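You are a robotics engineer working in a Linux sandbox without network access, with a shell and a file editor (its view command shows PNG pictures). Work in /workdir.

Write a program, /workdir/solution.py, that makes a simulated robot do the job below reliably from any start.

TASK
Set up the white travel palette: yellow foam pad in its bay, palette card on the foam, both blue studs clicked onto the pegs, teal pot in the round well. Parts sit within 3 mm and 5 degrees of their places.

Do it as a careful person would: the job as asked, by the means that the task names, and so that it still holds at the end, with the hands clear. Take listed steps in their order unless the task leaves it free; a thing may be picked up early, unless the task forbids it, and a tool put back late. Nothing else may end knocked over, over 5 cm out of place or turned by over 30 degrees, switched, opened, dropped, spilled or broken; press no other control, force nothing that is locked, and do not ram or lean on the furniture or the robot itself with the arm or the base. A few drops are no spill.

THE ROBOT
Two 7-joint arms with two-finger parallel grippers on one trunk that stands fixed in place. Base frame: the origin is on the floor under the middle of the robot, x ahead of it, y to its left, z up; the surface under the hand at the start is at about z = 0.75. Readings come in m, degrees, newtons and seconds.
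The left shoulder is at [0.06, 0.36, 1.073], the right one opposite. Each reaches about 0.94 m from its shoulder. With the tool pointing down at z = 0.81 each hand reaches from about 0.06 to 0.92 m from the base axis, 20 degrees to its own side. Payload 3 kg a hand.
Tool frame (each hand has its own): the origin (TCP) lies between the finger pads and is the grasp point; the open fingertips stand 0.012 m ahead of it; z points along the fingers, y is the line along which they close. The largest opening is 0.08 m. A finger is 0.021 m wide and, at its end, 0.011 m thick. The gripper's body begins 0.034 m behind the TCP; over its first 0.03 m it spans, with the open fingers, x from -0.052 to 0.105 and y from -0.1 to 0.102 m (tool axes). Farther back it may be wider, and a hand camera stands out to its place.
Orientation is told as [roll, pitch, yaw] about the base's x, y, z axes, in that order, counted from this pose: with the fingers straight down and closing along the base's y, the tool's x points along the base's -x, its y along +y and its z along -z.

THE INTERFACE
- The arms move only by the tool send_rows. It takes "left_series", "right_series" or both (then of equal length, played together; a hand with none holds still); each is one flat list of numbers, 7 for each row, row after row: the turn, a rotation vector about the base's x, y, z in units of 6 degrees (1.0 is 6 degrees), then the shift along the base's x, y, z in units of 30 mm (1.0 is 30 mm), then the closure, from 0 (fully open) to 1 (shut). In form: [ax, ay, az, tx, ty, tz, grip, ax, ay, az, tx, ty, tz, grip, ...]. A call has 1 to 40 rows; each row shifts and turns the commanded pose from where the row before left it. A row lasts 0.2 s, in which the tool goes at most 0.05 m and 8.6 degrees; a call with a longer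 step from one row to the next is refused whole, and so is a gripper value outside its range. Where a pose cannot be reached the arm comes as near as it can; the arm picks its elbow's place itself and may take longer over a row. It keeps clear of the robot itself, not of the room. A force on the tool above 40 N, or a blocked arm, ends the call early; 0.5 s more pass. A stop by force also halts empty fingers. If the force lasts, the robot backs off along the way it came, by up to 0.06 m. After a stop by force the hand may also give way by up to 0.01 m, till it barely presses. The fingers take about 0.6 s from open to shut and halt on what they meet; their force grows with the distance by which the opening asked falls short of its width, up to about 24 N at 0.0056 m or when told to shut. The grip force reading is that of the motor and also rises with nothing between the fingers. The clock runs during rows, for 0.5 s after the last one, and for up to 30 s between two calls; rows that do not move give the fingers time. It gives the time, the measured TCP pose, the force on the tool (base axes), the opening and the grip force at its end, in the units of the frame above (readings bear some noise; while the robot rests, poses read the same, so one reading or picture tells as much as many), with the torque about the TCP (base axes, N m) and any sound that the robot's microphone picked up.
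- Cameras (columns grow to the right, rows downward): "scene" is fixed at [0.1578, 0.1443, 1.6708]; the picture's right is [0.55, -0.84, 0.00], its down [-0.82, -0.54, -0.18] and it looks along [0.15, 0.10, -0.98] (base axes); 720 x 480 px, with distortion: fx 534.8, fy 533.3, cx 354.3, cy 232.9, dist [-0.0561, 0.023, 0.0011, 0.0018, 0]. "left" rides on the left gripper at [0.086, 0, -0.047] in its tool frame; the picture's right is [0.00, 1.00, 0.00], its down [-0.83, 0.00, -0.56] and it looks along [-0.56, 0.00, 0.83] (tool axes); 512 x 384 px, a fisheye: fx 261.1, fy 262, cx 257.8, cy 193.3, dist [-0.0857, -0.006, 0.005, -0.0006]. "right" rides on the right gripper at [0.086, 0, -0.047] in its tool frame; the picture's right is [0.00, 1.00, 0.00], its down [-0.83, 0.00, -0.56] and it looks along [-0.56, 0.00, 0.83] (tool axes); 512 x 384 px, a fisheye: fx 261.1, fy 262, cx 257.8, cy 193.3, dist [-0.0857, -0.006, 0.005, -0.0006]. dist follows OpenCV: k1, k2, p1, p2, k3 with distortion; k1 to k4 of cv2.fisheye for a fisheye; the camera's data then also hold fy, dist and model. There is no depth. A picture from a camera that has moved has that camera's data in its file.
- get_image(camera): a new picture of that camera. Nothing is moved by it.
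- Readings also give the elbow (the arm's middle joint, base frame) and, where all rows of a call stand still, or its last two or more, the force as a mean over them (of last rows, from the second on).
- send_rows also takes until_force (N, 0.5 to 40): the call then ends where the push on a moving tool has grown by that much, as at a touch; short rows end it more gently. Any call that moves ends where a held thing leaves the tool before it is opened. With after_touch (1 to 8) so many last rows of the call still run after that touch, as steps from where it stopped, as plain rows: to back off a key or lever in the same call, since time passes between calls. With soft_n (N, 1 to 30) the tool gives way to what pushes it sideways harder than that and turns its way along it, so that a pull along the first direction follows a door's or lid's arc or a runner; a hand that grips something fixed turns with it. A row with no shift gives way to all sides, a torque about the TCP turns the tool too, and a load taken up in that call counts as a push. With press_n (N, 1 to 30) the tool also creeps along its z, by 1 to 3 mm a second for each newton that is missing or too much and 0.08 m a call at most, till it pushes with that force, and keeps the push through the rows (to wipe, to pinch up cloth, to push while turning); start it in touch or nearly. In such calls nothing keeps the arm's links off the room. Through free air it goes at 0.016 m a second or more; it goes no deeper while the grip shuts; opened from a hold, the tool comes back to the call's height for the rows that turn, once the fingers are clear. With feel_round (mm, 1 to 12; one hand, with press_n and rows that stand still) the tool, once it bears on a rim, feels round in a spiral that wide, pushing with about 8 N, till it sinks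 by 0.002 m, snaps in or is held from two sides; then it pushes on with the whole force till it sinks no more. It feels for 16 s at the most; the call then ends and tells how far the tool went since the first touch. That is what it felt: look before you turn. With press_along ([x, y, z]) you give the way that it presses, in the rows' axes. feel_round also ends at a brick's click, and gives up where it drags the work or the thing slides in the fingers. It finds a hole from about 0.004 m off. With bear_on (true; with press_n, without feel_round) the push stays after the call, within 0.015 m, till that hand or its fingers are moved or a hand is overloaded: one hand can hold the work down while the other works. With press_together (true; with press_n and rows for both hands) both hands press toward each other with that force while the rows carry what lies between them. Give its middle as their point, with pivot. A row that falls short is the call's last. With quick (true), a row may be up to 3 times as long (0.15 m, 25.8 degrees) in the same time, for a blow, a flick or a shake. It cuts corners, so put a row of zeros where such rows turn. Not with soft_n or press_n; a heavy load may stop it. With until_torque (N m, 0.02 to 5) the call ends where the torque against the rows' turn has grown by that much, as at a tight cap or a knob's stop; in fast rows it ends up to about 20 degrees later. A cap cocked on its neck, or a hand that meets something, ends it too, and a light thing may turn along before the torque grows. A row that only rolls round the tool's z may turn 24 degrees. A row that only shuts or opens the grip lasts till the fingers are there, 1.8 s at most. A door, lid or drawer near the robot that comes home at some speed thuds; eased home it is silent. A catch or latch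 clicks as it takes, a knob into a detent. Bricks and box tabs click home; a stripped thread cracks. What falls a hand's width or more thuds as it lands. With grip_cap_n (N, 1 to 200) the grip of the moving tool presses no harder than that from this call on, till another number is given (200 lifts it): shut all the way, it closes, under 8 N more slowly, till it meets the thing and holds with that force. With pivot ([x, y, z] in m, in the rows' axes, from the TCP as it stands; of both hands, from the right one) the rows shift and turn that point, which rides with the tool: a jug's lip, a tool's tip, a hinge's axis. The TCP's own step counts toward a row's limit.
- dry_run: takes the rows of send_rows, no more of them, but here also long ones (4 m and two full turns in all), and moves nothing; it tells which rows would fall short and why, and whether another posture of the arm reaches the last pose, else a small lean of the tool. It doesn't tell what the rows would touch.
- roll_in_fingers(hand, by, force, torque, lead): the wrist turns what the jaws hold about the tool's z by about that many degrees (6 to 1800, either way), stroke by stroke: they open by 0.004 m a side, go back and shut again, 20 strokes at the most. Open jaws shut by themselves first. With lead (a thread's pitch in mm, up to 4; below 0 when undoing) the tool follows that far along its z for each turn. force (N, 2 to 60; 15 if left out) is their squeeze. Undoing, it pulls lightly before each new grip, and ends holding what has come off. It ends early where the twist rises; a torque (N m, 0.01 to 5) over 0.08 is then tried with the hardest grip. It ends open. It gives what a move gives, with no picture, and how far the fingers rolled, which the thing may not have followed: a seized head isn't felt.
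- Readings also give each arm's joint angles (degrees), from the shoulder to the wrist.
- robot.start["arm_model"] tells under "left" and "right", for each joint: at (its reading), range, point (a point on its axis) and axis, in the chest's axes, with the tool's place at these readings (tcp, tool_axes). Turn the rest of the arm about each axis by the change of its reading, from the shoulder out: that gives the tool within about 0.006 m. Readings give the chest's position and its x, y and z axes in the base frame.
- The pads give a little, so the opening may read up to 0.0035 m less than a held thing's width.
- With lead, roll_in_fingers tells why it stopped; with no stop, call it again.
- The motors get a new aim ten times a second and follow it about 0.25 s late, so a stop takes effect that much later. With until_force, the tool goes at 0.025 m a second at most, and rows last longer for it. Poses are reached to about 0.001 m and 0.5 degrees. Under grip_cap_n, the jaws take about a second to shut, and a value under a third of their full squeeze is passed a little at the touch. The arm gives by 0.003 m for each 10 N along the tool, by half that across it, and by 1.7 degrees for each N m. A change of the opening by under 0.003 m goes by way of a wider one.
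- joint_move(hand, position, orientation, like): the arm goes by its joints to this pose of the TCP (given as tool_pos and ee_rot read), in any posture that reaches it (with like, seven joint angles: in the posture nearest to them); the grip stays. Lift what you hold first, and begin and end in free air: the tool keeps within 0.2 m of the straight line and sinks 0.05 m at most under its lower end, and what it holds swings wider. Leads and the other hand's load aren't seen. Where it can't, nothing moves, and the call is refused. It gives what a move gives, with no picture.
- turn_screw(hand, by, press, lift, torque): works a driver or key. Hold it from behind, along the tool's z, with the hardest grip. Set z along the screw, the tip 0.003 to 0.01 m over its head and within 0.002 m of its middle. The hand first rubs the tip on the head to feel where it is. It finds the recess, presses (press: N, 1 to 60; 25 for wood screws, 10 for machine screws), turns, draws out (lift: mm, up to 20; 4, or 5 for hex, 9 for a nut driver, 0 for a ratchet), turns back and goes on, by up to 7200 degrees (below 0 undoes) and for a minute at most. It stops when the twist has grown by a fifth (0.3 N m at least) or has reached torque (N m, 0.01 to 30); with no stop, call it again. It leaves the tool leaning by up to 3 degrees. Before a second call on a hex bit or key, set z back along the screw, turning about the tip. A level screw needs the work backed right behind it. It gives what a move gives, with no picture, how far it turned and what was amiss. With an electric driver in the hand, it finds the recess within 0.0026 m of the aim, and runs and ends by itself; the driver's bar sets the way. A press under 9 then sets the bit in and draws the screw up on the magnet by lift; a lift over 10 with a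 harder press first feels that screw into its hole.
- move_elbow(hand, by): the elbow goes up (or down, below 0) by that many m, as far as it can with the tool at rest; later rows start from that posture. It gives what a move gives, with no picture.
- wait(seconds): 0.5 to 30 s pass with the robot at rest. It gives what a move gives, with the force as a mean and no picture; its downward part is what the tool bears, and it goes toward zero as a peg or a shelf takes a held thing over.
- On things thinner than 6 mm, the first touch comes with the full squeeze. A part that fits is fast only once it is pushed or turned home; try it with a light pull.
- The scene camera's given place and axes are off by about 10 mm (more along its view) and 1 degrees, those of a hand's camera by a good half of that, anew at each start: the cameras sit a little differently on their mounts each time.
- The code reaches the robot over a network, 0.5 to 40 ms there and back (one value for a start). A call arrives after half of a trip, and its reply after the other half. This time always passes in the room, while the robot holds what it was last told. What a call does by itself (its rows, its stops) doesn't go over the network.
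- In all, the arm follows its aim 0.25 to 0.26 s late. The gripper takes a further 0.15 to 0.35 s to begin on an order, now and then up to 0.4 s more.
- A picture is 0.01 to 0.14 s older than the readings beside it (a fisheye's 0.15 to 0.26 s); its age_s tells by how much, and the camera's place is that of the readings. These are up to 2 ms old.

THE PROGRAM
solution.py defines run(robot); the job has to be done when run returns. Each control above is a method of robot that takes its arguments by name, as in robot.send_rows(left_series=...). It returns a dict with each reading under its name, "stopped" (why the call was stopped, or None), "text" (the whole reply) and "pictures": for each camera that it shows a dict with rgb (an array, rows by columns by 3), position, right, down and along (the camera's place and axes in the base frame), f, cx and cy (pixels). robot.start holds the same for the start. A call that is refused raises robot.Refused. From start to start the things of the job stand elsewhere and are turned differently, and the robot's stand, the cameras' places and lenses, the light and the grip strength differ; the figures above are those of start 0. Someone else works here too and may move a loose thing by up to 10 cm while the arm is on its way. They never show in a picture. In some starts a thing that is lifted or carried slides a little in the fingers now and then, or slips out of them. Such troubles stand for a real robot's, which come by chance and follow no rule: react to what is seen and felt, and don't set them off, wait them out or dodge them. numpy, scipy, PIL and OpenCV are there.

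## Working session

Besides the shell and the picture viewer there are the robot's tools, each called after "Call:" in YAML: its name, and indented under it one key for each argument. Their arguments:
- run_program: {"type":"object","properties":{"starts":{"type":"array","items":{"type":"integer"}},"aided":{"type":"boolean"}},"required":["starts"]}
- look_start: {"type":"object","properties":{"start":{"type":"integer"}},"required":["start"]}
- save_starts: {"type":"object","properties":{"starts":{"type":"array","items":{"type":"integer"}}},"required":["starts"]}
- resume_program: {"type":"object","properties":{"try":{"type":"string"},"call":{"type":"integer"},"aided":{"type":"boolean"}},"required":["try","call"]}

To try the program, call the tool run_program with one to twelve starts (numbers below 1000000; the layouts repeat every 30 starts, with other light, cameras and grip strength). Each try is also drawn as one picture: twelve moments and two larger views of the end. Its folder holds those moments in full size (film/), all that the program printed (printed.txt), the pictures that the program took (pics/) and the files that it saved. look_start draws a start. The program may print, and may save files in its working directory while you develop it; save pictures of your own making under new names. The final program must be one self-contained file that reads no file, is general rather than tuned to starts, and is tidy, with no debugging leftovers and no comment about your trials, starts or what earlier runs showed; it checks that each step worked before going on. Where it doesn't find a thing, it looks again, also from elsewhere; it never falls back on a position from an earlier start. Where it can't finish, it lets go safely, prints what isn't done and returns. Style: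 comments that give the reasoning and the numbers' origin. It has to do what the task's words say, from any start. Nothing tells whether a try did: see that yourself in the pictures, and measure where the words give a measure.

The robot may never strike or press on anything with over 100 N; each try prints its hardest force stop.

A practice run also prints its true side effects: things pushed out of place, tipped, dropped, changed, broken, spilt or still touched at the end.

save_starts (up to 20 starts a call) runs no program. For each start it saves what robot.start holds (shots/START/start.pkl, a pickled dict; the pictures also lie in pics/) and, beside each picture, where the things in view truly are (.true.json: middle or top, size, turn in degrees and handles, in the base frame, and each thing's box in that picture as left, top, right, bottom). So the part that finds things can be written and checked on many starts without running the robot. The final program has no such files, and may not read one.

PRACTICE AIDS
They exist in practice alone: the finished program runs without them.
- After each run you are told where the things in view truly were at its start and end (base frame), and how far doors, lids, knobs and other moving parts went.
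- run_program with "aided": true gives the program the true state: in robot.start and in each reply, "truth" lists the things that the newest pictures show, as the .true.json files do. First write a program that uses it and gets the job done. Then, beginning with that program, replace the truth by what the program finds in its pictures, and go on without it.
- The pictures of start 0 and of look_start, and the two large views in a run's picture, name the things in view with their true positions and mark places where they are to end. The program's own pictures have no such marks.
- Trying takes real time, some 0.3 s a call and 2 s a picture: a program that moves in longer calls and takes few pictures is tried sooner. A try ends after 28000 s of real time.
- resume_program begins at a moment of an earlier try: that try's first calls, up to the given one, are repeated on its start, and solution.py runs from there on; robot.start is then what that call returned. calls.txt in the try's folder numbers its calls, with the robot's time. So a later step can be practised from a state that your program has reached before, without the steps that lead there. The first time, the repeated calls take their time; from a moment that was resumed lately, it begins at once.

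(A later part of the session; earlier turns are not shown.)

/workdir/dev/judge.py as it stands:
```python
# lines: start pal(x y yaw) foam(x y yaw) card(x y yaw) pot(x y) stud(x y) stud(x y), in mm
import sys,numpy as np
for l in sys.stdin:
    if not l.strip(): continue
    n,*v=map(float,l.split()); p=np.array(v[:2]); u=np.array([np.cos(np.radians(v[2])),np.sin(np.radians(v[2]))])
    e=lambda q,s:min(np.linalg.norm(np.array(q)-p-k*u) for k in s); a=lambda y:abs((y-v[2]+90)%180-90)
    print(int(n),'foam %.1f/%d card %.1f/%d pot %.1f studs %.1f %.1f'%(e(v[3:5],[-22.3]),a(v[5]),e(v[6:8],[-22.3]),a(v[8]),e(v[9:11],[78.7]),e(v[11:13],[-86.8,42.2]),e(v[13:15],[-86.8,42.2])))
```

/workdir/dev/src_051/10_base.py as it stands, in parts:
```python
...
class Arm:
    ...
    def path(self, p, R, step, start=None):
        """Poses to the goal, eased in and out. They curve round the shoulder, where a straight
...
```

Call:
run_program:
  starts: [1080,1081,1082,1083,1084,1085,1086,1087,1088,1089,1090,1091]

```text
start 1080: the program ran to its end; ended at 520 s after 245 calls; force stops 0; side effects: none; picture: runs/051_start1080/film.png
truly, at the start (base frame, m): travel palette middle [0.34, 0.152, 0.761], turned 95.0 degrees; yellow foam pad middle [0.295, 0.429, 0.761], turned -175.0 degrees; palette card middle [0.428, 0.476, 0.75], turned 0.0 degrees; teal water pot middle [0.47, 0.171, 0.766], turned -63.0 degrees; blue press stud middle [0.444, 0.341, 0.757], turned 100.0 degrees; blue press stud middle [0.425, 0.083, 0.757], turned 59.0 degrees; model altar middle [0.547, 0.102, 0.766], turned -120.0 degrees; model barrel middle [0.506, 0.001, 0.77], turned -92.0 degrees; pad rest middle [0.35, 0.37, 0.757], turned -89.0 degrees; model tower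 middle [0.637, 0.114, 0.788], turned -92.0 degrees; model wall middle [0.604, 0.022, 0.77], turned -68.0 degrees; work mat middle [0.574, 0.021, 0.751], turned -92.0 degrees; model crate middle [0.526, -0.073, 0.767], turned -80.0 degrees; model pillar middle [0.636, -0.067, 0.779], turned -67.0 degrees; palette lid middle [0.6, 0.365, 0.756], turned -89.0 degrees; bottle cap middle [0.545, -0.265, 0.808], turned -82.0 degrees
truly, at the end (base frame, m): travel palette middle [0.339, 0.151, 0.761], turned 95.0 degrees; yellow foam pad middle [0.341, 0.129, 0.761], turned -85.0 degrees; palette card middle [0.341, 0.129, 0.764], turned -85.0 degrees; teal water pot middle [0.332, 0.229, 0.771], turned -56.0 degrees; blue press stud middle [0.347, 0.066, 0.772], turned 61.0 degrees; blue press stud middle [0.336, 0.193, 0.772], turned 57.0 degrees; pad rest middle [0.35, 0.37, 0.757], turned -89.0 degrees; model altar middle [0.547, 0.102, 0.766], turned -120.0 degrees; model barrel middle [0.506, 0.001, 0.77], turned -92.0 degrees; bottle cap middle [0.545, -0.265, 0.808], turned -82.0 degrees; work mat middle [0.574, 0.021, 0.751], turned -92.0 degrees; light flesh paint bottle middle [0.545, -0.265, 0.784], turned -82.0 degrees; model tower middle [0.637, 0.114, 0.788], turned -92.0 degrees; model crate middle [0.526, -0.073, 0.767], turned -80.0 degrees; model wall middle [0.604, 0.022, 0.77], turned -68.0 degrees; palette lid middle [0.6, 0.365, 0.756], turned -89.0 degrees
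truly, parts that move: top desk drawer unit drawer slides from 0 (shut) to 315 (open) mm: 0 at the start, 0 to 0 on the way, 0 at the end; second desk drawer unit drawer slides from 0 (shut) to 315 (open) mm: 0 at the start, 0 to 0 on the way, 0 at the end

start 1081: the program ran to its end; ended at 605 s after 285 calls; force stops 0; side effects: none; picture: runs/051_start1081/film.png
truly, at the start (base frame, m): travel palette middle [0.691, 0.206, 0.761], turned 76.0 degrees; yellow foam pad middle [0.816, 0.411, 0.761], turned -19.0 degrees; palette card middle [0.889, 0.341, 0.761], turned 101.0 degrees; teal water pot middle [0.811, 0.231, 0.765], turned -5.0 degrees; blue press stud middle [0.663, 0.04, 0.757], turned 144.0 degrees; blue press stud middle [0.621, 0.36, 0.757], turned 145.0 degrees; pad rest middle [0.7, 0.442, 0.757], turned -90.0 degrees; bottle cap middle [0.895, -0.215, 0.808], turned -82.0 degrees; light flesh paint bottle middle [0.895, -0.215, 0.784], turned -82.0 degrees; model crate middle [0.9, -0.035, 0.767], turned -78.0 degrees; model barrel middle [0.878, 0.038, 0.77], turned -90.0 degrees; round battlement middle [0.49, 0.678, 0.749], turned 0.0 degrees
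truly, at the end (base frame, m): travel palette middle [0.691, 0.206, 0.761], turned 76.0 degrees; yellow foam pad middle [0.685, 0.185, 0.761], turned -104.0 degrees; palette card middle [0.686, 0.184, 0.764], turned 76.0 degrees; teal water pot middle [0.71, 0.282, 0.771], turned -12.0 degrees; blue press stud middle [0.701, 0.247, 0.772], turned 160.0 degrees; blue press stud middle [0.67, 0.122, 0.772], turned 131.0 degrees; pad rest middle [0.7, 0.442, 0.757], turned -90.0 degrees; model altar middle [0.915, 0.14, 0.766], turned -118.0 degrees; model barrel middle [0.878, 0.038, 0.77], turned -90.0 degrees; work mat middle [0.945, 0.06, 0.751], turned -90.0 degrees; model tower middle [1.005, 0.155, 0.788], turned -90.0 degrees; model crate middle [0.9, -0.035, 0.767], turned -78.0 degrees; model wall middle [0.975, 0.062, 0.77], turned -66.0 degrees; palette lid middle [0.996, 0.409, 0.756], turned -89.0 degrees
truly, parts that move: top desk drawer unit drawer slides from 0 (shut) to 315 (open) mm: 0 at the start, 0 to 0 on the way, 0 at the end; second desk drawer unit drawer slides from 0 (shut) to 315 (open) mm: 0 at the start, 0 to 0 on the way, 0 at the end; third desk drawer unit drawer slides from 0 (shut) to 315 (open) mm: 0 at the start, 0 to 0 on the way, 0 at the end

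start 1082: the program ran to its end; ended at 428 s after 204 calls; force stops 0; side effects: none; picture: runs/051_start1082/film.png
truly, at the start (base frame, m): travel palette middle [0.598, 0.113, 0.761], turned -108.0 degrees; yellow foam pad middle [0.686, 0.392, 0.767], turned -45.0 degrees; palette card middle [0.74, 0.293, 0.75], turned 88.0 degrees; teal water pot middle [0.652, -0.04, 0.765], turned -63.0 degrees; blue press stud middle [0.637, 0.425, 0.757], turned 3.0 degrees; blue press stud middle [0.706, 0.015, 0.757], turned -67.0 degrees; pad rest middle [0.65, 0.342, 0.757], turned -90.0 degrees; round battlement middle [0.44, 0.578, 0.749], turned 0.0 degrees; blue capped turret middle [0.364, 0.64, 0.761], turned 0.0 degrees; model barrel middle [0.828, -0.062, 0.77], turned -90.0 degrees
truly, at the end (base frame, m): travel palette middle [0.598, 0.112, 0.761], turned -108.0 degrees; yellow foam pad middle [0.605, 0.133, 0.761], turned -108.0 degrees; palette card middle [0.605, 0.133, 0.764], turned 72.0 degrees; teal water pot middle [0.572, 0.036, 0.771], turned -59.0 degrees; blue press stud middle [0.624, 0.194, 0.772], turned -22.0 degrees; blue press stud middle [0.585, 0.072, 0.772], turned -70.0 degrees; pad rest middle [0.65, 0.342, 0.757], turned -90.0 degrees; model altar middle [0.865, 0.04, 0.766], turned -118.0 degrees; model barrel middle [0.828, -0.062, 0.77], turned -90.0 degrees; work mat middle [0.895, -0.04, 0.751], turned -90.0 degrees; model crate middle [0.85, -0.135, 0.767], turned -78.0 degrees; model tower middle [0.955, 0.055, 0.788], turned -90.0 degrees; model wall middle [0.925, -0.038, 0.77], turned -66.0 degrees; palette lid middle [0.9, 0.315, 0.756], turned -89.0 degrees
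truly, parts that move: top desk drawer unit drawer slides from 0 (shut) to 315 (open) mm: 0 at the start, 0 to 0 on the way, 0 at the end; second desk drawer unit drawer slides from 0 (shut) to 315 (open) mm: 0 at the start, 0 to 0 on the way, 0 at the end; third desk drawer unit drawer slides from 0 (shut) to 315 (open) mm: 0 at the start, 0 to 0 on the way, 0 at the end

start 1083: the program ran to its end; ended at 544 s after 267 calls; force stops 0; side effects: none; picture: runs/051_start1083/film.png
truly, at the start (base frame, m): travel palette middle [0.65, 0.108, 0.761], turned -85.0 degrees; yellow foam pad middle [0.872, 0.176, 0.764], turned -79.0 degrees; palette card middle [0.846, 0.202, 0.758], turned -151.0 degrees; teal water pot middle [0.786, 0.031, 0.765], turned 33.0 degrees; blue press stud middle [0.807, 0.304, 0.757], turned 50.0 degrees; blue press stud middle [0.743, 0.187, 0.757], turned 2.0 degrees; pad rest middle [0.7, 0.342, 0.757], turned -90.0 degrees; round battlement middle [0.49, 0.578, 0.749], turned 0.0 degrees; blue capped turret middle [0.414, 0.64, 0.761], turned 0.0 degrees; short castle wall middle [0.492, 0.678, 0.761], turned 94.0 degrees; model barrel middle [0.878, -0.062, 0.77], turned -90.0 degrees
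truly, at the end (base frame, m): travel palette middle [0.65, 0.108, 0.761], turned -85.0 degrees; yellow foam pad middle [0.648, 0.13, 0.761], turned -85.0 degrees; palette card middle [0.648, 0.131, 0.764], turned 95.0 degrees; teal water pot middle [0.657, 0.03, 0.771], turned 15.0 degrees; blue press stud middle [0.653, 0.066, 0.772], turned 32.0 degrees; blue press stud middle [0.642, 0.194, 0.772], turned 4.0 degrees; pad rest middle [0.7, 0.342, 0.757], turned -90.0 degrees; model altar middle [0.915, 0.04, 0.766], turned -118.0 degrees; model barrel middle [0.878, -0.062, 0.77], turned -90.0 degrees; work mat middle [0.945, -0.04, 0.751], turned -90.0 degrees; model crate middle [0.9, -0.135, 0.767], turned -78.0 degrees; model tower middle [1.005, 0.055, 0.788], turned -90.0 degrees; model wall middle [0.975, -0.038, 0.77], turned -66.0 degrees
truly, parts that move: top desk drawer unit drawer slides from 0 (shut) to 315 (open) mm: 0 at the start, 0 to 0 on the way, 0 at the end; second desk drawer unit drawer slides from 0 (shut) to 315 (open) mm: 0 at the start, 0 to 0 on the way, 0 at the end

start 1084: the program ran to its end; ended at 605 s after 295 calls; force stops 0; side effects: none; picture: runs/051_start1084/film.png
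truly, at the start (base frame, m): travel palette middle [0.363, 0.104, 0.761], turned -82.0 degrees; yellow foam pad middle [0.441, 0.434, 0.761], turned 42.0 degrees; palette card middle [0.484, 0.215, 0.75], turned 81.0 degrees; teal water pot middle [0.472, 0.102, 0.765], turned 9.0 degrees; blue press stud middle [0.373, 0.258, 0.757], turned -54.0 degrees; blue press stud middle [0.387, -0.054, 0.757], turned 170.0 degrees; model barrel middle [0.578, -0.062, 0.77], turned -90.0 degrees; model altar middle [0.615, 0.04, 0.766], turned -118.0 degrees; model wall middle [0.675, -0.038, 0.77], turned -66.0 degrees; model tower middle [0.705, 0.055, 0.788], turned -90.0 degrees; model crate middle [0.6, -0.135, 0.767], turned -78.0 degrees; work mat middle [0.645, -0.04, 0.751], turned -90.0 degrees; model pillar middle [0.71, -0.125, 0.779], turned -65.0 degrees; pad rest middle [0.406, 0.348, 0.757], turned -94.0 degrees; bottle cap middle [0.595, -0.315, 0.808], turned -82.0 degrees; round battlement middle [0.19, 0.578, 0.749], turned 0.0 degrees
truly, at the end (base frame, m): travel palette middle [0.333, 0.099, 0.761], turned -79.0 degrees; yellow foam pad middle [0.329, 0.119, 0.761], turned -79.0 degrees; palette card middle [0.329, 0.121, 0.764], turned 101.0 degrees; teal water pot middle [0.348, 0.022, 0.771], turned -11.0 degrees; blue press stud middle [0.317, 0.183, 0.772], turned -72.0 degrees; blue press stud middle [0.341, 0.058, 0.772], turned 174.0 degrees; pad rest middle [0.406, 0.348, 0.757], turned -94.0 degrees; bottle cap middle [0.595, -0.315, 0.808], turned -82.0 degrees; model altar middle [0.615, 0.04, 0.766], turned -118.0 degrees; light flesh paint bottle middle [0.595, -0.315, 0.784], turned -82.0 degrees; model barrel middle [0.578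, -0.062, 0.77], turned -90.0 degrees; work mat middle [0.645, -0.04, 0.751], turned -90.0 degrees; model crate middle [0.6, -0.135, 0.767], turned -78.0 degrees; model tower middle [0.705, 0.055, 0.788], turned -90.0 degrees; model wall middle [0.675, -0.038, 0.77], turned -66.0 degrees

start 1085: the program ran to its end; ended at 438 s after 221 calls; force stops 0; side effects: none; picture: runs/051_start1085/film.png
truly, at the start (base frame, m): travel palette middle [0.62, 0.176, 0.761], turned -90.0 degrees; yellow foam pad middle [0.597, 0.431, 0.753], turned -174.0 degrees; palette card middle [0.787, 0.368, 0.757], turned -112.0 degrees; teal water pot middle [0.679, -0.068, 0.765], turned -32.0 degrees; blue press stud middle [0.727, 0.249, 0.757], turned 44.0 degrees; blue press stud middle [0.77, 0.15, 0.757], turned 169.0 degrees; round battlement middle [0.44, 0.578, 0.749], turned 0.0 degrees; pad rest middle [0.65, 0.342, 0.757], turned -90.0 degrees; blue capped turret middle [0.364, 0.64, 0.761], turned 0.0 degrees; short castle wall middle [0.442, 0.678, 0.761], turned 94.0 degrees; gate pier middle [0.368, 0.71, 0.767], turned 7.0 degrees; model barrel middle [0.828, -0.062, 0.77], turned -90.0 degrees; castle base middle [0.19, 0.645, 0.752], turned 0.0 degrees
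truly, at the end (base frame, m): travel palette middle [0.62, 0.176, 0.761], turned -90.0 degrees; yellow foam pad middle [0.62, 0.198, 0.761], turned 90.0 degrees; palette card middle [0.619, 0.199, 0.764], turned -90.0 degrees; teal water pot middle [0.62, 0.097, 0.771], turned -25.0 degrees; blue press stud middle [0.619, 0.262, 0.772], turned 38.0 degrees; blue press stud middle [0.62, 0.134, 0.772], turned 170.0 degrees; pad rest middle [0.65, 0.342, 0.757], turned -90.0 degrees; model altar middle [0.865, 0.04, 0.766], turned -118.0 degrees; model barrel middle [0.828, -0.062, 0.77], turned -90.0 degrees; palette lid middle [0.946, 0.297, 0.756], turned -83.0 degrees; work mat middle [0.895, -0.04, 0.751], turned -90.0 degrees
truly, parts that move: top desk drawer unit drawer slides from 0 (shut) to 315 (open) mm: 0 at the start, 0 to 0 on the way, 0 at the end; second desk drawer unit drawer slides from 0 (shut) to 315 (open) mm: 0 at the start, 0 to 0 on the way, 0 at the end

start 1086: the program ran to its end; ended at 522 s after 262 calls; force stops 0; side effects: none; picture: runs/051_start1086/film.png
truly, at the start (base frame, m): travel palette middle [0.629, 0.164, 0.761], turned -88.0 degrees; yellow foam pad middle [0.768, 0.196, 0.754], turned 152.0 degrees; palette card middle [0.758, 0.207, 0.75], turned -72.0 degrees; teal water pot middle [0.759, 0.035, 0.765], turned 127.0 degrees; blue press stud middle [0.588, 0.387, 0.757], turned -173.0 degrees; blue press stud middle [0.626, 0.317, 0.757], turned 100.0 degrees; pad rest middle [0.7, 0.392, 0.757], turned -90.0 degrees; round battlement middle [0.49, 0.628, 0.749], turned 0.0 degrees; blue capped turret middle [0.414, 0.69, 0.761], turned 0.0 degrees
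truly, at the end (base frame, m): travel palette middle [0.628, 0.165, 0.761], turned -88.0 degrees; yellow foam pad middle [0.628, 0.187, 0.761], turned 92.0 degrees; palette card middle [0.628, 0.187, 0.764], turned -88.0 degrees; teal water pot middle [0.631, 0.086, 0.771], turned 121.0 degrees; blue press stud middle [0.625, 0.251, 0.772], turned 175.0 degrees; blue press stud middle [0.63, 0.123, 0.772], turned 94.0 degrees; pad rest middle [0.7, 0.392, 0.757], turned -90.0 degrees; model altar middle [0.915, 0.09, 0.766], turned -118.0 degrees; model barrel middle [0.878, -0.012, 0.77], turned -90.0 degrees; work mat middle [0.945, 0.01, 0.751], turned -90.0 degrees; model crate middle [0.9, -0.085, 0.767], turned -78.0 degrees; model tower middle [1.005, 0.105, 0.788], turned -90.0 degrees
truly, parts that move: top desk drawer unit drawer slides from 0 (shut) to 315 (open) mm: 0 at the start, 0 to 0 on the way, 0 at the end; second desk drawer unit drawer slides from 0 (shut) to 315 (open) mm: 0 at the start, 0 to 0 on the way, 0 at the end

start 1087: the program ran to its end; ended at 573 s after 264 calls; force stops 0; side effects: none; picture: runs/051_start1087/film.png
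truly, at the start (base frame, m): travel palette middle [0.697, 0.094, 0.761], turned -98.0 degrees; yellow foam pad middle [0.767, 0.313, 0.767], turned -176.0 degrees; palette card middle [0.799, 0.393, 0.758], turned -69.0 degrees; teal water pot middle [0.785, 0.119, 0.765], turned 112.0 degrees; blue press stud middle [0.691, 0.24, 0.757], turned 98.0 degrees; blue press stud middle [0.831, 0.012, 0.757], turned -137.0 degrees; model barrel middle [0.928, -0.062, 0.77], turned -90.0 degrees; model crate middle [0.95, -0.135, 0.767], turned -78.0 degrees; pad rest middle [0.715, 0.347, 0.757], turned -89.0 degrees; round battlement middle [0.54, 0.578, 0.749], turned 0.0 degrees; model altar middle [0.965, 0.04, 0.766], turned -118.0 degrees; work mat middle [0.995, -0.04, 0.751], turned -90.0 degrees; bottle cap middle [0.945, -0.315, 0.808], turned -82.0 degrees; blue capped turret middle [0.464, 0.64, 0.761], turned 0.0 degrees; model wall middle [1.025, -0.038, 0.77], turned -66.0 degrees
truly, at the end (base frame, m): travel palette middle [0.697, 0.094, 0.761], turned -98.0 degrees; yellow foam pad middle [0.7, 0.115, 0.761], turned 82.0 degrees; palette card middle [0.699, 0.116, 0.764], turned -98.0 degrees; teal water pot middle [0.685, 0.016, 0.771], turned 104.0 degrees; blue press stud middle [0.709, 0.179, 0.772], turned 96.0 degrees; blue press stud middle [0.691, 0.053, 0.772], turned -174.0 degrees; pad rest middle [0.715, 0.347, 0.757], turned -89.0 degrees; model barrel middle [0.928, -0.062, 0.77], turned -90.0 degrees; model altar middle [0.965, 0.04, 0.766], turned -118.0 degrees; work mat middle [0.995, -0.04, 0.751], turned -90.0 degrees; model crate middle [0.95, -0.135, 0.767], turned -78.0 degrees
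truly, parts that move: top desk drawer unit drawer slides from 0 (shut) to 315 (open) mm: 0 at the start, 0 to 0 on the way, 0 at the end; second desk drawer unit drawer slides from 0 (shut) to 315 (open) mm: 0 at the start, 0 to 0 on the way, 0 at the end

start 1088: the program ran to its end; ended at 586 s after 294 calls; force stops 0; side effects: none; picture: runs/051_start1088/film.png
truly, at the start (base frame, m): travel palette middle [0.624, 0.167, 0.761], turned -88.0 degrees; yellow foam pad middle [0.811, 0.372, 0.761], turned -85.0 degrees; palette card middle [0.736, 0.142, 0.75], turned -119.0 degrees; teal water pot middle [0.578, -0.03, 0.765], turned -168.0 degrees; blue press stud middle [0.54, 0.241, 0.757], turned -32.0 degrees; blue press stud middle [0.745, 0.263, 0.757], turned 160.0 degrees; round battlement middle [0.44, 0.578, 0.749], turned 0.0 degrees; pad rest middle [0.65, 0.342, 0.757], turned -90.0 degrees; blue capped turret middle [0.364, 0.64, 0.761], turned 0.0 degrees; short castle wall middle [0.442, 0.678, 0.761], turned 94.0 degrees; gate pier middle [0.368, 0.71, 0.767], turned 7.0 degrees; model barrel middle [0.828, -0.062, 0.77], turned -90.0 degrees; castle base middle [0.19, 0.645, 0.752], turned 0.0 degrees; model crate middle [0.85, -0.135, 0.767], turned -78.0 degrees
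truly, at the end (base frame, m): travel palette middle [0.623, 0.168, 0.761], turned -89.0 degrees; yellow foam pad middle [0.622, 0.189, 0.761], turned -89.0 degrees; palette card middle [0.623, 0.189, 0.764], turned -89.0 degrees; teal water pot middle [0.624, 0.089, 0.771], turned -159.0 degrees; blue press stud middle [0.621, 0.254, 0.772], turned -30.0 degrees; blue press stud middle [0.623, 0.126, 0.772], turned 154.0 degrees; pad rest middle [0.65, 0.342, 0.757], turned -90.0 degrees; model altar middle [0.865, 0.04, 0.766], turned -118.0 degrees; model barrel middle [0.828, -0.062, 0.77], turned -90.0 degrees; model tower middle [0.955, 0.055, 0.788], turned -90.0 degrees; work mat middle [0.895, -0.04, 0.751], turned -90.0 degrees; palette lid middle [0.94, 0.315, 0.756], turned -83.0 degrees; model wall middle [0.925, -0.038, 0.77], turned -66.0 degrees; model crate middle [0.85, -0.135, 0.767], turned -78.0 degrees
truly, parts that move: top desk drawer unit drawer slides from 0 (shut) to 315 (open) mm: 0 at the start, 0 to 0 on the way, 0 at the end; second desk drawer unit drawer slides from 0 (shut) to 315 (open) mm: 0 at the start, 0 to 0 on the way, 0 at the end; third desk drawer unit drawer slides from 0 (shut) to 315 (open) mm: 0 at the start, 0 to 0 on the way, 0 at the end

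start 1089: the program ran to its end; ended at 427 s after 220 calls; force stops 0; side effects: none; picture: runs/051_start1089/film.png
truly, at the start (base frame, m): travel palette middle [0.602, 0.209, 0.761], turned -82.0 degrees; yellow foam pad middle [0.703, 0.486, 0.767], turned 112.0 degrees; palette card middle [0.761, 0.423, 0.763], turned -168.0 degrees; teal water pot middle [0.73, 0.182, 0.765], turned 46.0 degrees; blue press stud middle [0.738, 0.311, 0.757], turned -12.0 degrees; blue press stud middle [0.657, 0.349, 0.757], turned 22.0 degrees; pad rest middle [0.655, 0.451, 0.757], turned -95.0 degrees; round battlement middle [0.44, 0.678, 0.749], turned 0.0 degrees; model barrel middle [0.828, 0.038, 0.77], turned -90.0 degrees; model crate middle [0.85, -0.035, 0.767], turned -78.0 degrees; blue capped turret middle [0.364, 0.74, 0.761], turned 0.0 degrees; model altar middle [0.865, 0.14, 0.766], turned -118.0 degrees; short castle wall middle [0.442, 0.778, 0.761], turned 94.0 degrees; bottle cap middle [0.845, -0.215, 0.808], turned -82.0 degrees; work mat middle [0.895, 0.06, 0.751], turned -90.0 degrees
truly, at the end (base frame, m): travel palette middle [0.602, 0.209, 0.761], turned -82.0 degrees; yellow foam pad middle [0.598, 0.231, 0.761], turned 98.0 degrees; palette card middle [0.598, 0.23, 0.764], turned 98.0 degrees; teal water pot middle [0.613, 0.13, 0.771], turned 39.0 degrees; blue press stud middle [0.608, 0.167, 0.772], turned -27.0 degrees; blue press stud middle [0.59, 0.294, 0.772], turned 15.0 degrees; pad rest middle [0.655, 0.451, 0.757], turned -95.0 degrees; model altar middle [0.865, 0.14, 0.766], turned -118.0 degrees; model barrel middle [0.828, 0.038, 0.77], turned -90.0 degrees; work mat middle [0.895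, 0.06, 0.751], turned -90.0 degrees; model crate middle [0.85, -0.035, 0.767], turned -78.0 degrees; model tower middle [0.955, 0.155, 0.788], turned -90.0 degrees; model wall middle [0.925, 0.062, 0.77], turned -66.0 degrees; palette lid middle [0.902, 0.404, 0.756], turned -94.0 degrees
truly, parts that move: top desk drawer unit drawer slides from 0 (shut) to 315 (open) mm: 0 at the start, 0 to 0 on the way, 0 at the end; second desk drawer unit drawer slides from 0 (shut) to 315 (open) mm: 0 at the start, 0 to 0 on the way, 0 at the end; third desk drawer unit drawer slides from 0 (shut) to 315 (open) mm: 0 at the start, 0 to 0 on the way, 0 at the end

start 1090: the program ran to its end; ended at 437 s after 221 calls; force stops 0; side effects: none; picture: runs/051_start1090/film.png
truly, at the start (base frame, m): travel palette middle [0.595, 0.191, 0.761], turned -91.0 degrees; yellow foam pad middle [0.826, 0.327, 0.765], turned -164.0 degrees; palette card middle [0.808, 0.219, 0.759], turned 173.0 degrees; teal water pot middle [0.684, 0.133, 0.765], turned 122.0 degrees; blue press stud middle [0.743, 0.119, 0.757], turned -159.0 degrees; blue press stud middle [0.58, 0.462, 0.757], turned -74.0 degrees; pad rest middle [0.65, 0.392, 0.757], turned -90.0 degrees; model barrel middle [0.828, -0.012, 0.77], turned -90.0 degrees; bottle cap middle [0.845, -0.265, 0.808], turned -82.0 degrees; model crate middle [0.85, -0.085, 0.767], turned -78.0 degrees; light flesh paint bottle middle [0.845, -0.265, 0.784], turned -82.0 degrees; work mat middle [0.895, 0.01, 0.751], turned -90.0 degrees; round battlement middle [0.44, 0.628, 0.749], turned 0.0 degrees; model altar middle [0.865, 0.09, 0.766], turned -118.0 degrees; model wall middle [0.925, 0.012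, 0.77], turned -66.0 degrees; model pillar middle [0.96, -0.075, 0.779], turned -65.0 degrees
truly, at the end (base frame, m): travel palette middle [0.594, 0.191, 0.761], turned -91.0 degrees; yellow foam pad middle [0.594, 0.214, 0.761], turned 89.0 degrees; palette card middle [0.594, 0.213, 0.764], turned 89.0 degrees; teal water pot middle [0.592, 0.113, 0.771], turned 114.0 degrees; blue press stud middle [0.593, 0.149, 0.772], turned -152.0 degrees; blue press stud middle [0.596, 0.277, 0.772], turned -83.0 degrees; pad rest middle [0.65, 0.392, 0.757], turned -90.0 degrees; model altar middle [0.865, 0.09, 0.766], turned -118.0 degrees; model barrel middle [0.828, -0.012, 0.77], turned -90.0 degrees; work mat middle [0.895, 0.01, 0.751], turned -90.0 degrees; model tower middle [0.955, 0.105, 0.788], turned -90.0 degrees; model crate middle [0.85, -0.085, 0.767], turned -78.0 degrees
truly, parts that move: second desk drawer unit drawer slides from 0 (shut) to 315 (open) mm: 0 at the start, 0 to 0 on the way, 0 at the end

start 1091: the program ran to its end; ended at 449 s after 229 calls; force stops 0; side effects: none; picture: runs/051_start1091/film.png
truly, at the start (base frame, m): travel palette middle [0.585, 0.099, 0.761], turned -87.0 degrees; yellow foam pad middle [0.702, 0.303, 0.767], turned -71.0 degrees; palette card middle [0.816, 0.165, 0.762], turned -13.0 degrees; teal water pot middle [0.685, 0.101, 0.765], turned -176.0 degrees; blue press stud middle [0.702, 0.198, 0.757], turned -144.0 degrees; blue press stud middle [0.769, 0.355, 0.757], turned -96.0 degrees; model barrel middle [0.828, -0.062, 0.77], turned -90.0 degrees; model crate middle [0.85, -0.135, 0.767], turned -78.0 degrees; bottle cap middle [0.845, -0.315, 0.808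], turned -82.0 degrees; light flesh paint bottle middle [0.845, -0.315, 0.784], turned -82.0 degrees; pad rest middle [0.643, 0.326, 0.757], turned -115.0 degrees; round battlement middle [0.44, 0.578, 0.749], turned 0.0 degrees; work mat middle [0.895, -0.04, 0.751], turned -90.0 degrees; model altar middle [0.865, 0.04, 0.766], turned -118.0 degrees; model wall middle [0.925, -0.038, 0.77], turned -66.0 degrees; model pillar middle [0.96, -0.125, 0.779], turned -65.0 degrees
truly, at the end (base frame, m): travel palette middle [0.584, 0.098, 0.761], turned -87.0 degrees; yellow foam pad middle [0.583, 0.121, 0.761], turned -87.0 degrees; palette card middle [0.582, 0.121, 0.764], turned -87.0 degrees; teal water pot middle [0.588, 0.019, 0.771], turned 179.0 degrees; blue press stud middle [0.58, 0.184, 0.772], turned -140.0 degrees; blue press stud middle [0.587, 0.056, 0.772], turned -123.0 degrees; pad rest middle [0.643, 0.326, 0.757], turned -115.0 degrees; model altar middle [0.865, 0.04, 0.766], turned -118.0 degrees; model barrel middle [0.828, -0.062, 0.77], turned -90.0 degrees; work mat middle [0.895, -0.04, 0.751], turned -90.0 degrees; model crate middle [0.85, -0.135, 0.767], turned -78.0 degrees; model tower middle [0.955, 0.055, 0.788], turned -90.0 degrees; model wall middle [0.925, -0.038, 0.77], turned -66.0 degrees
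```

```bash
cd /workdir && python3 dev/judge.py <<'EOF'
1080 339 151 95 341 129 -85 341 129 -85 332 229 347 66 336 193
1081 691 206 76 685 185 -104 686 184 76 710 282 701 247 670 122
1082 598 112 -108 605 133 -108 605 133 72 572 36 624 194 585 72
1083 650 108 -85 648 130 -85 648 131 95 657 30 653 66 642 194
1084 333 99 -79 329 119 -79 329 121 101 348 22 317 183 341 58
1085 620 176 -90 620 198 90 619 199 -90 620 97 619 262 620 134
1086 628 165 -88 628 187 92 628 187 -88 631 86 625 251 630 123
1087 697 94 -98 700 115 82 699 116 -98 685 16 709 179 691 53
1088 623 168 -89 622 189 -89 623 189 -89 624 89 621 254 623 126
1089 602 209 -82 598 231 98 598 230 98 613 130 608 167 590 294
1090 594 191 -91 594 214 89 594 213 89 592 113 593 149 596 277
1091 584 98 -87 583 121 -87 582 121 -87 588 19 580 184 587 56
EOF
for d in runs/051_start*; do echo $d "printed: [$(cat $d/printed.txt 2>/dev/null | head -c 200)]" ; done; ls runs/051_start1084 runs/051_start1084/film; head -5 runs/051_start1084/calls.txt | cut -c1-300; grep -c . runs/051_start1084/calls.txt
```

```text
1080 foam 0.2/0 card 0.2/0 pot 0.4 studs 1.5 0.7
1081 foam 0.9/0 card 0.5/0 pot 0.4 studs 0.2 0.2
1082 foam 0.2/0 card 0.2/0 pot 2.0 studs 1.0 0.1
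1083 foam 0.2/0 card 0.8/0 pot 0.4 studs 0.7 0.6
1084 foam 1.9/0 card 0.3/0 pot 0.3 studs 1.3 0.4
1085 foam 0.3/0 card 1.2/0 pot 0.3 studs 1.3 0.2
1086 foam 0.8/0 card 0.8/0 pot 0.4 studs 0.7 0.6
1087 foam 1.1/0 card 1.1/0 pot 1.0 studs 1.0 0.8
1088 foam 1.4/0 card 1.4/0 pot 0.5 studs 0.9 0.8
1089 foam 0.9/0 card 1.4/0 pot 1.1 studs 0.2 1.0
1090 foam 0.8/0 card 0.5/0 pot 0.9 studs 0.3 0.9
1091 foam 0.7/0 card 1.1/0 pot 0.4 studs 0.9 0.8
runs/051_start1080 printed: []
runs/051_start1081 printed: []
runs/051_start1082 printed: []
runs/051_start1083 printed: []
runs/051_start1084 printed: []
runs/051_start1085 printed: []
runs/051_start1086 printed: []
runs/051_start1087 printed: []
runs/051_start1088 printed: []
runs/051_start1089 printed: []
runs/051_start1090 printed: []
runs/051_start1091 printed: []
runs/051_start1084:
calls.txt
film
film.png
pics
printed.txt
solution.py

runs/051_start1084/film:
00_0s.png
01_34s.png
02_62s.png
03_89s.png
04_116s.png
05_160s.png
06_208s.png
07_275s.png
08_345s.png
09_410s.png
10_518s.png
11_605s.png
1 3.2 s send_rows
2 6.7 s send_rows
3 6.8 s get_image
4 11.4 s send_rows
5 11.5 s get_image
295
```

View /workdir/runs/051_start1084/film.png

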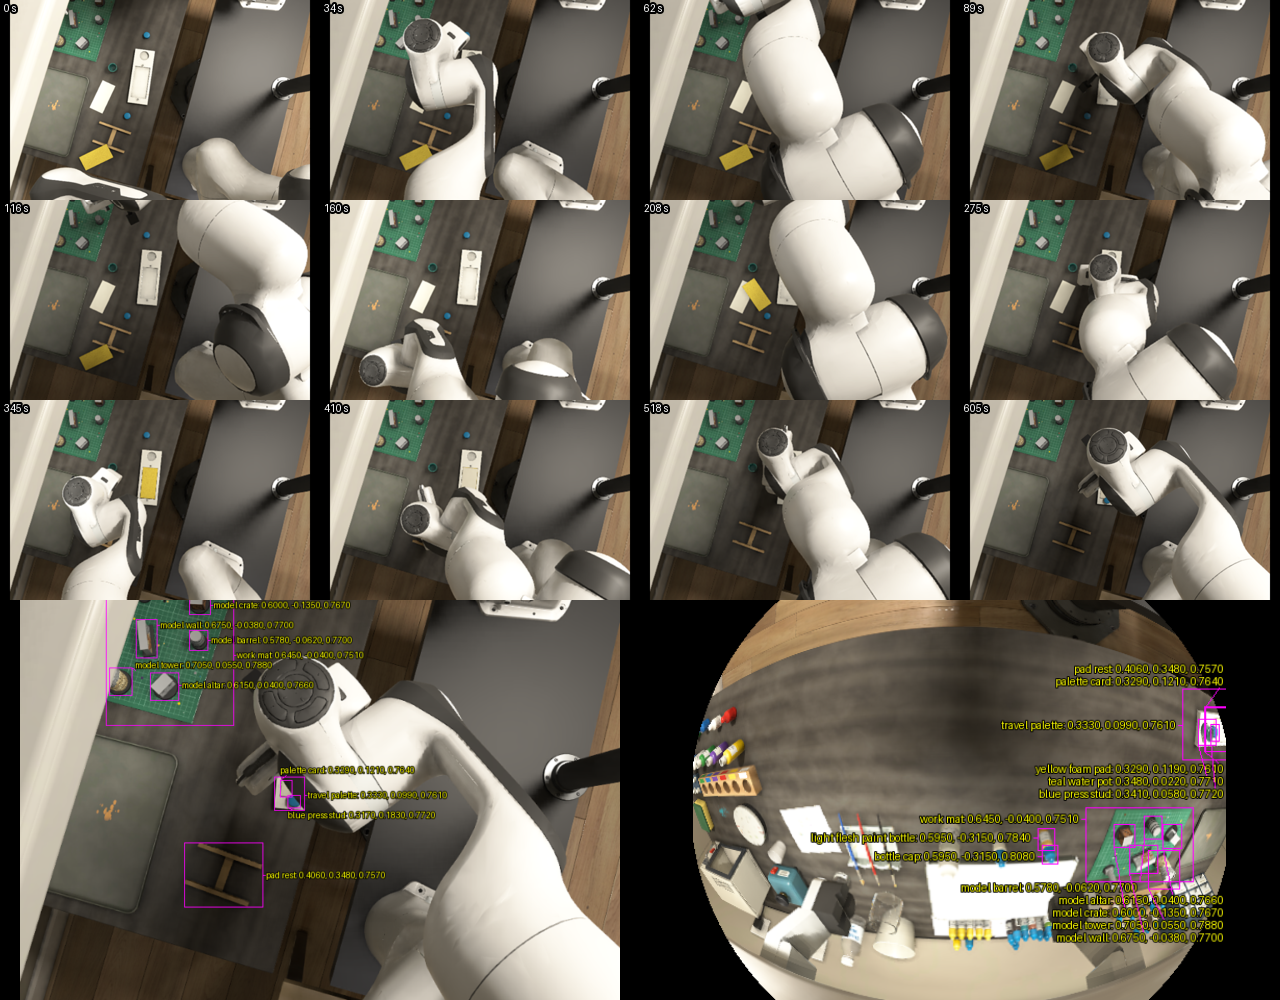

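```bash
cd /workdir && cat runs/051_start*/calls.txt | sed -E 's/^[0-9]+ [0-9.]+ s //' | sort | uniq -c | sort -rn | head; ls runs/051_start1084/pics | head -4; cat $(ls runs/051_start1084/pics/*.json | head -1) | head -c 700; echo; cat dev/pics.py | head -40; for d in runs/051_start*; do echo $d $(ls $d/pics/*.png | wc -l) $(awk '{t=$2; if (t-p>25) printf "%s ", t; p=t}' $d/calls.txt); done
```

```text
   2190 send_rows
    814 get_image
      3 joint_move
000_left.json
000_left.png
000_right.json
000_right.png
{"position": [0.3435, 0.5179, 1.1028], "right": [0.0014, 1.0, -0.0003], "down": [0.8268, -0.001, 0.5624], "along": [0.5624, -0.001, -0.8268], "f": 261.1, "cx": 257.8, "cy": 193.3, "fy": 262.0, "dist": [-0.0857, -0.006, 0.005, -0.0006], "model": "fisheye", "age_s": 0.176}
# views from the pics/ folder of any run (no log needed)
exec(open('/workdir/dev/off.py').read())
import json,os
from PIL import Image
def loadpics(run):
    d=f'/workdir/runs/{run}/pics/'; V={}
    def pic(f):
        j=json.load(open(f[:-4]+'.json')); j={k:(np.array(v) if isinstance(v,list) else v) for k,v in j.items()}; j['rgb']=np.array(Image.open(f).convert('RGB')); return j
    fs=sorted(glob.glob(d+'*_left.png'),key=lambda f:int(os.path.basename(f).split('_')[0]))
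    axes=lambda j:Rot.from_matrix(np.array([j[k] for k in('right','down','along')]).T).as_matrix()
    p0=pic(fs[0]); R0=axes(p0)@Rot.from_matrix(EYE_AXES).as_matrix().T
    arm=types.SimpleNamespace(p=p0['position']-R0@EYE,R=R0,width=.08,held=None,popped=False)
    eye=Eye(types.SimpleNamespace(start={'pictures':{'left':p0}}),arm); m=eye.mount
    for f in fs[1:]:
        j=pic(f); arm.R=axes(j)@m.R.T; arm.p=j['position']-arm.R@m.p
        V[int(os.path.basename(f).split('_')[0])]=View(eye,j['rgb'])
    return arm,eye,V
def calibrated_bench(run,pal,skip=1):
    arm,eye,V=loadpics(run); ks=sorted(V); close=[V[k] for k in ks[skip:skip+4]]; wide=[V[k] for k in ks[skip+4:skip+10]]
    b=Bench(arm,eye); g=Thing(PALETTE,[pal[0],pal[1],.75],turn(UP,pal[2]))
    b.palette=fit(g,close,ON_BENCH,(24,24,12,6,3),mount_freedom=MOUNT); b.palette=fit(b.palette,close+wide,ON_BENCH,(6,3,3),mount_freedom=MOUNT)
    eye.balance(close+wide,b.palette.at(oblong(.26,.13,40)[0]))
    for v in V.values(): v.layers={}; v.grids={}
    return b,V,close,wide
def ds(t): return f"{t.kind.name}{(t.p*1000).round(1)} y{bearing(t.R[:,0]):.1f} p{np.degrees(np.arcsin(t.R[2,0])):.1f} r{np.degrees(np.arcsin(t.R[2,1])):.1f} m{t.match:.2f}"
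runs/051_start1080 68
runs/051_start1081 87
runs/051_start1082 60
runs/051_start1083 76
runs/051_start1084 87
runs/051_start1085 60
runs/051_start1086 74
runs/051_start1087 79
runs/051_start1088 79
runs/051_start1089 60
runs/051_start1090 60
runs/051_start1091 60
```

```bash
cd /workdir && python3 - <<'EOF'
from PIL import Image, ImageDraw
import glob
ds=sorted(glob.glob('runs/051_start*'))
W,H=400,300
m=Image.new('RGB',(4*W,3*H))
for i,d in enumerate(ds):
    f=sorted(glob.glob(d+'/pics/*left*.png'))[-2]
    im=Image.open(f).convert('RGB').crop((56,0,456,300))
    ImageDraw.Draw(im).text((4,4),d[-4:],fill=(255,255,0))
    m.paste(im,((i%4)*W,(i//4)*H))
m.save('dev/m0.png')
EOF
```

```text
(no output)
```

View /workdir/dev/m0.png

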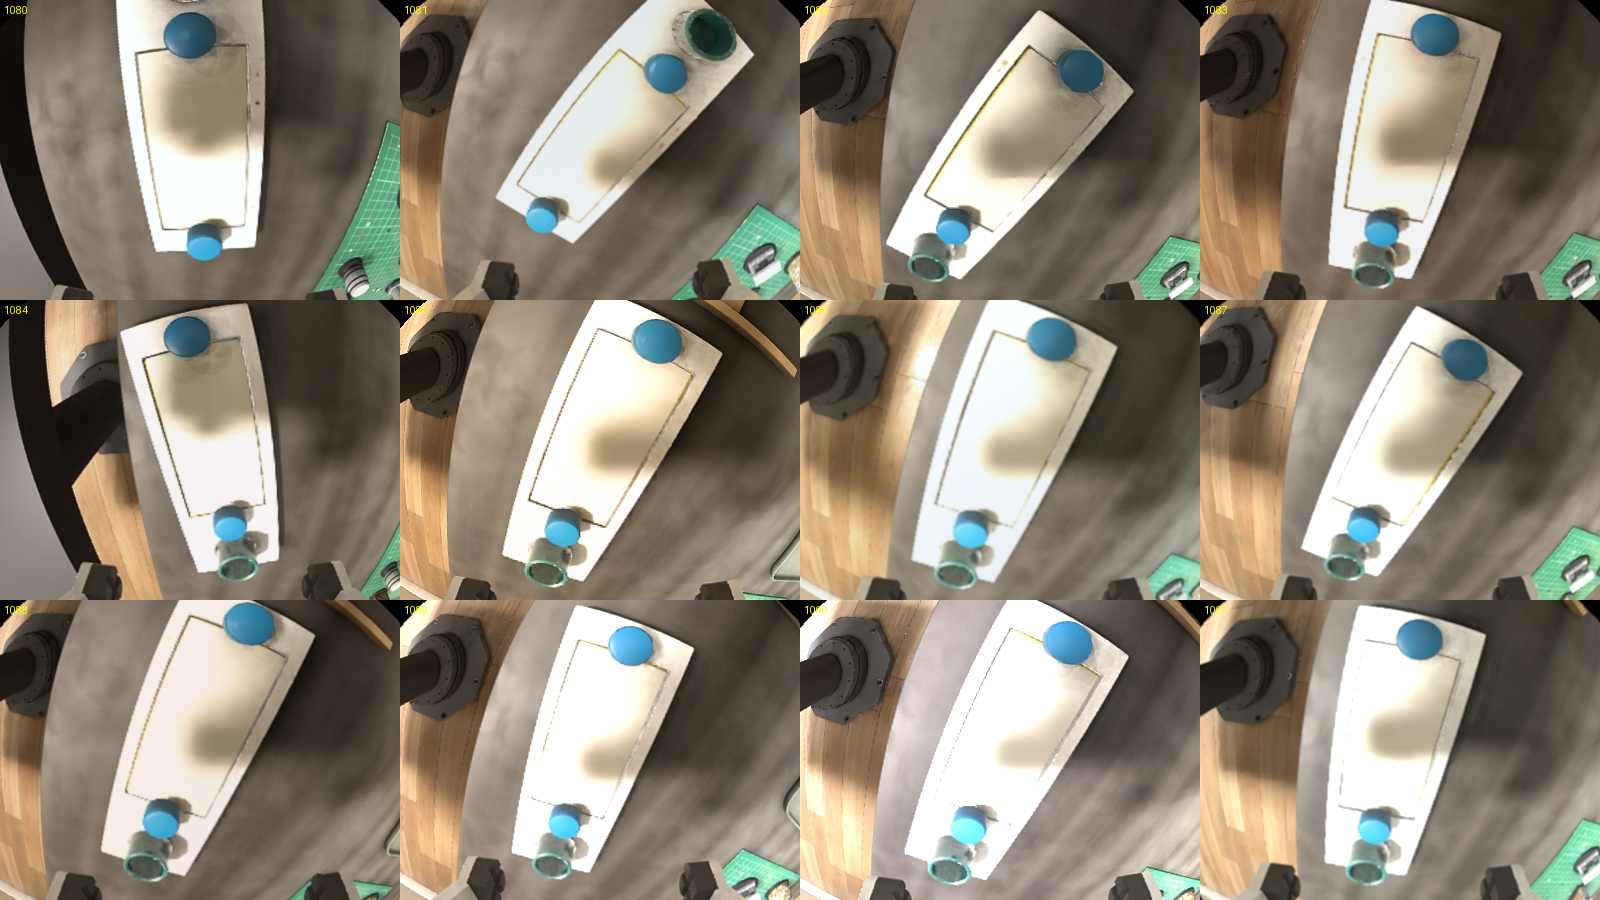

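```bash
cd /workdir && cat > dev/m5.py <<'EOF'
from PIL import Image, ImageDraw
import glob,sys,os
run,a,b=sys.argv[1],int(sys.argv[2]),int(sys.argv[3])
fs=sorted(glob.glob(f'runs/{run}/pics/*_left.png'),key=lambda f:int(os.path.basename(f).split('_')[0]))[a:b]
W,H,C=200,150,8
m=Image.new('RGB',(C*W,((len(fs)+C-1)//C)*H))
for i,f in enumerate(fs):
    im=Image.open(f).convert('RGB').crop((36,0,476,330)).resize((W,H),Image.LANCZOS)
    ImageDraw.Draw(im).text((3,3),str(i+a),fill=(255,0,255))
    m.paste(im,((i%C)*W,(i//C)*H))
m.save(sys.argv[4])
EOF
python3 dev/m5.py 051_start1084 1 57 dev/m1.png; python3 dev/m5.py 051_start1081 12 68 dev/m2.png
```

```text
(no output)
```

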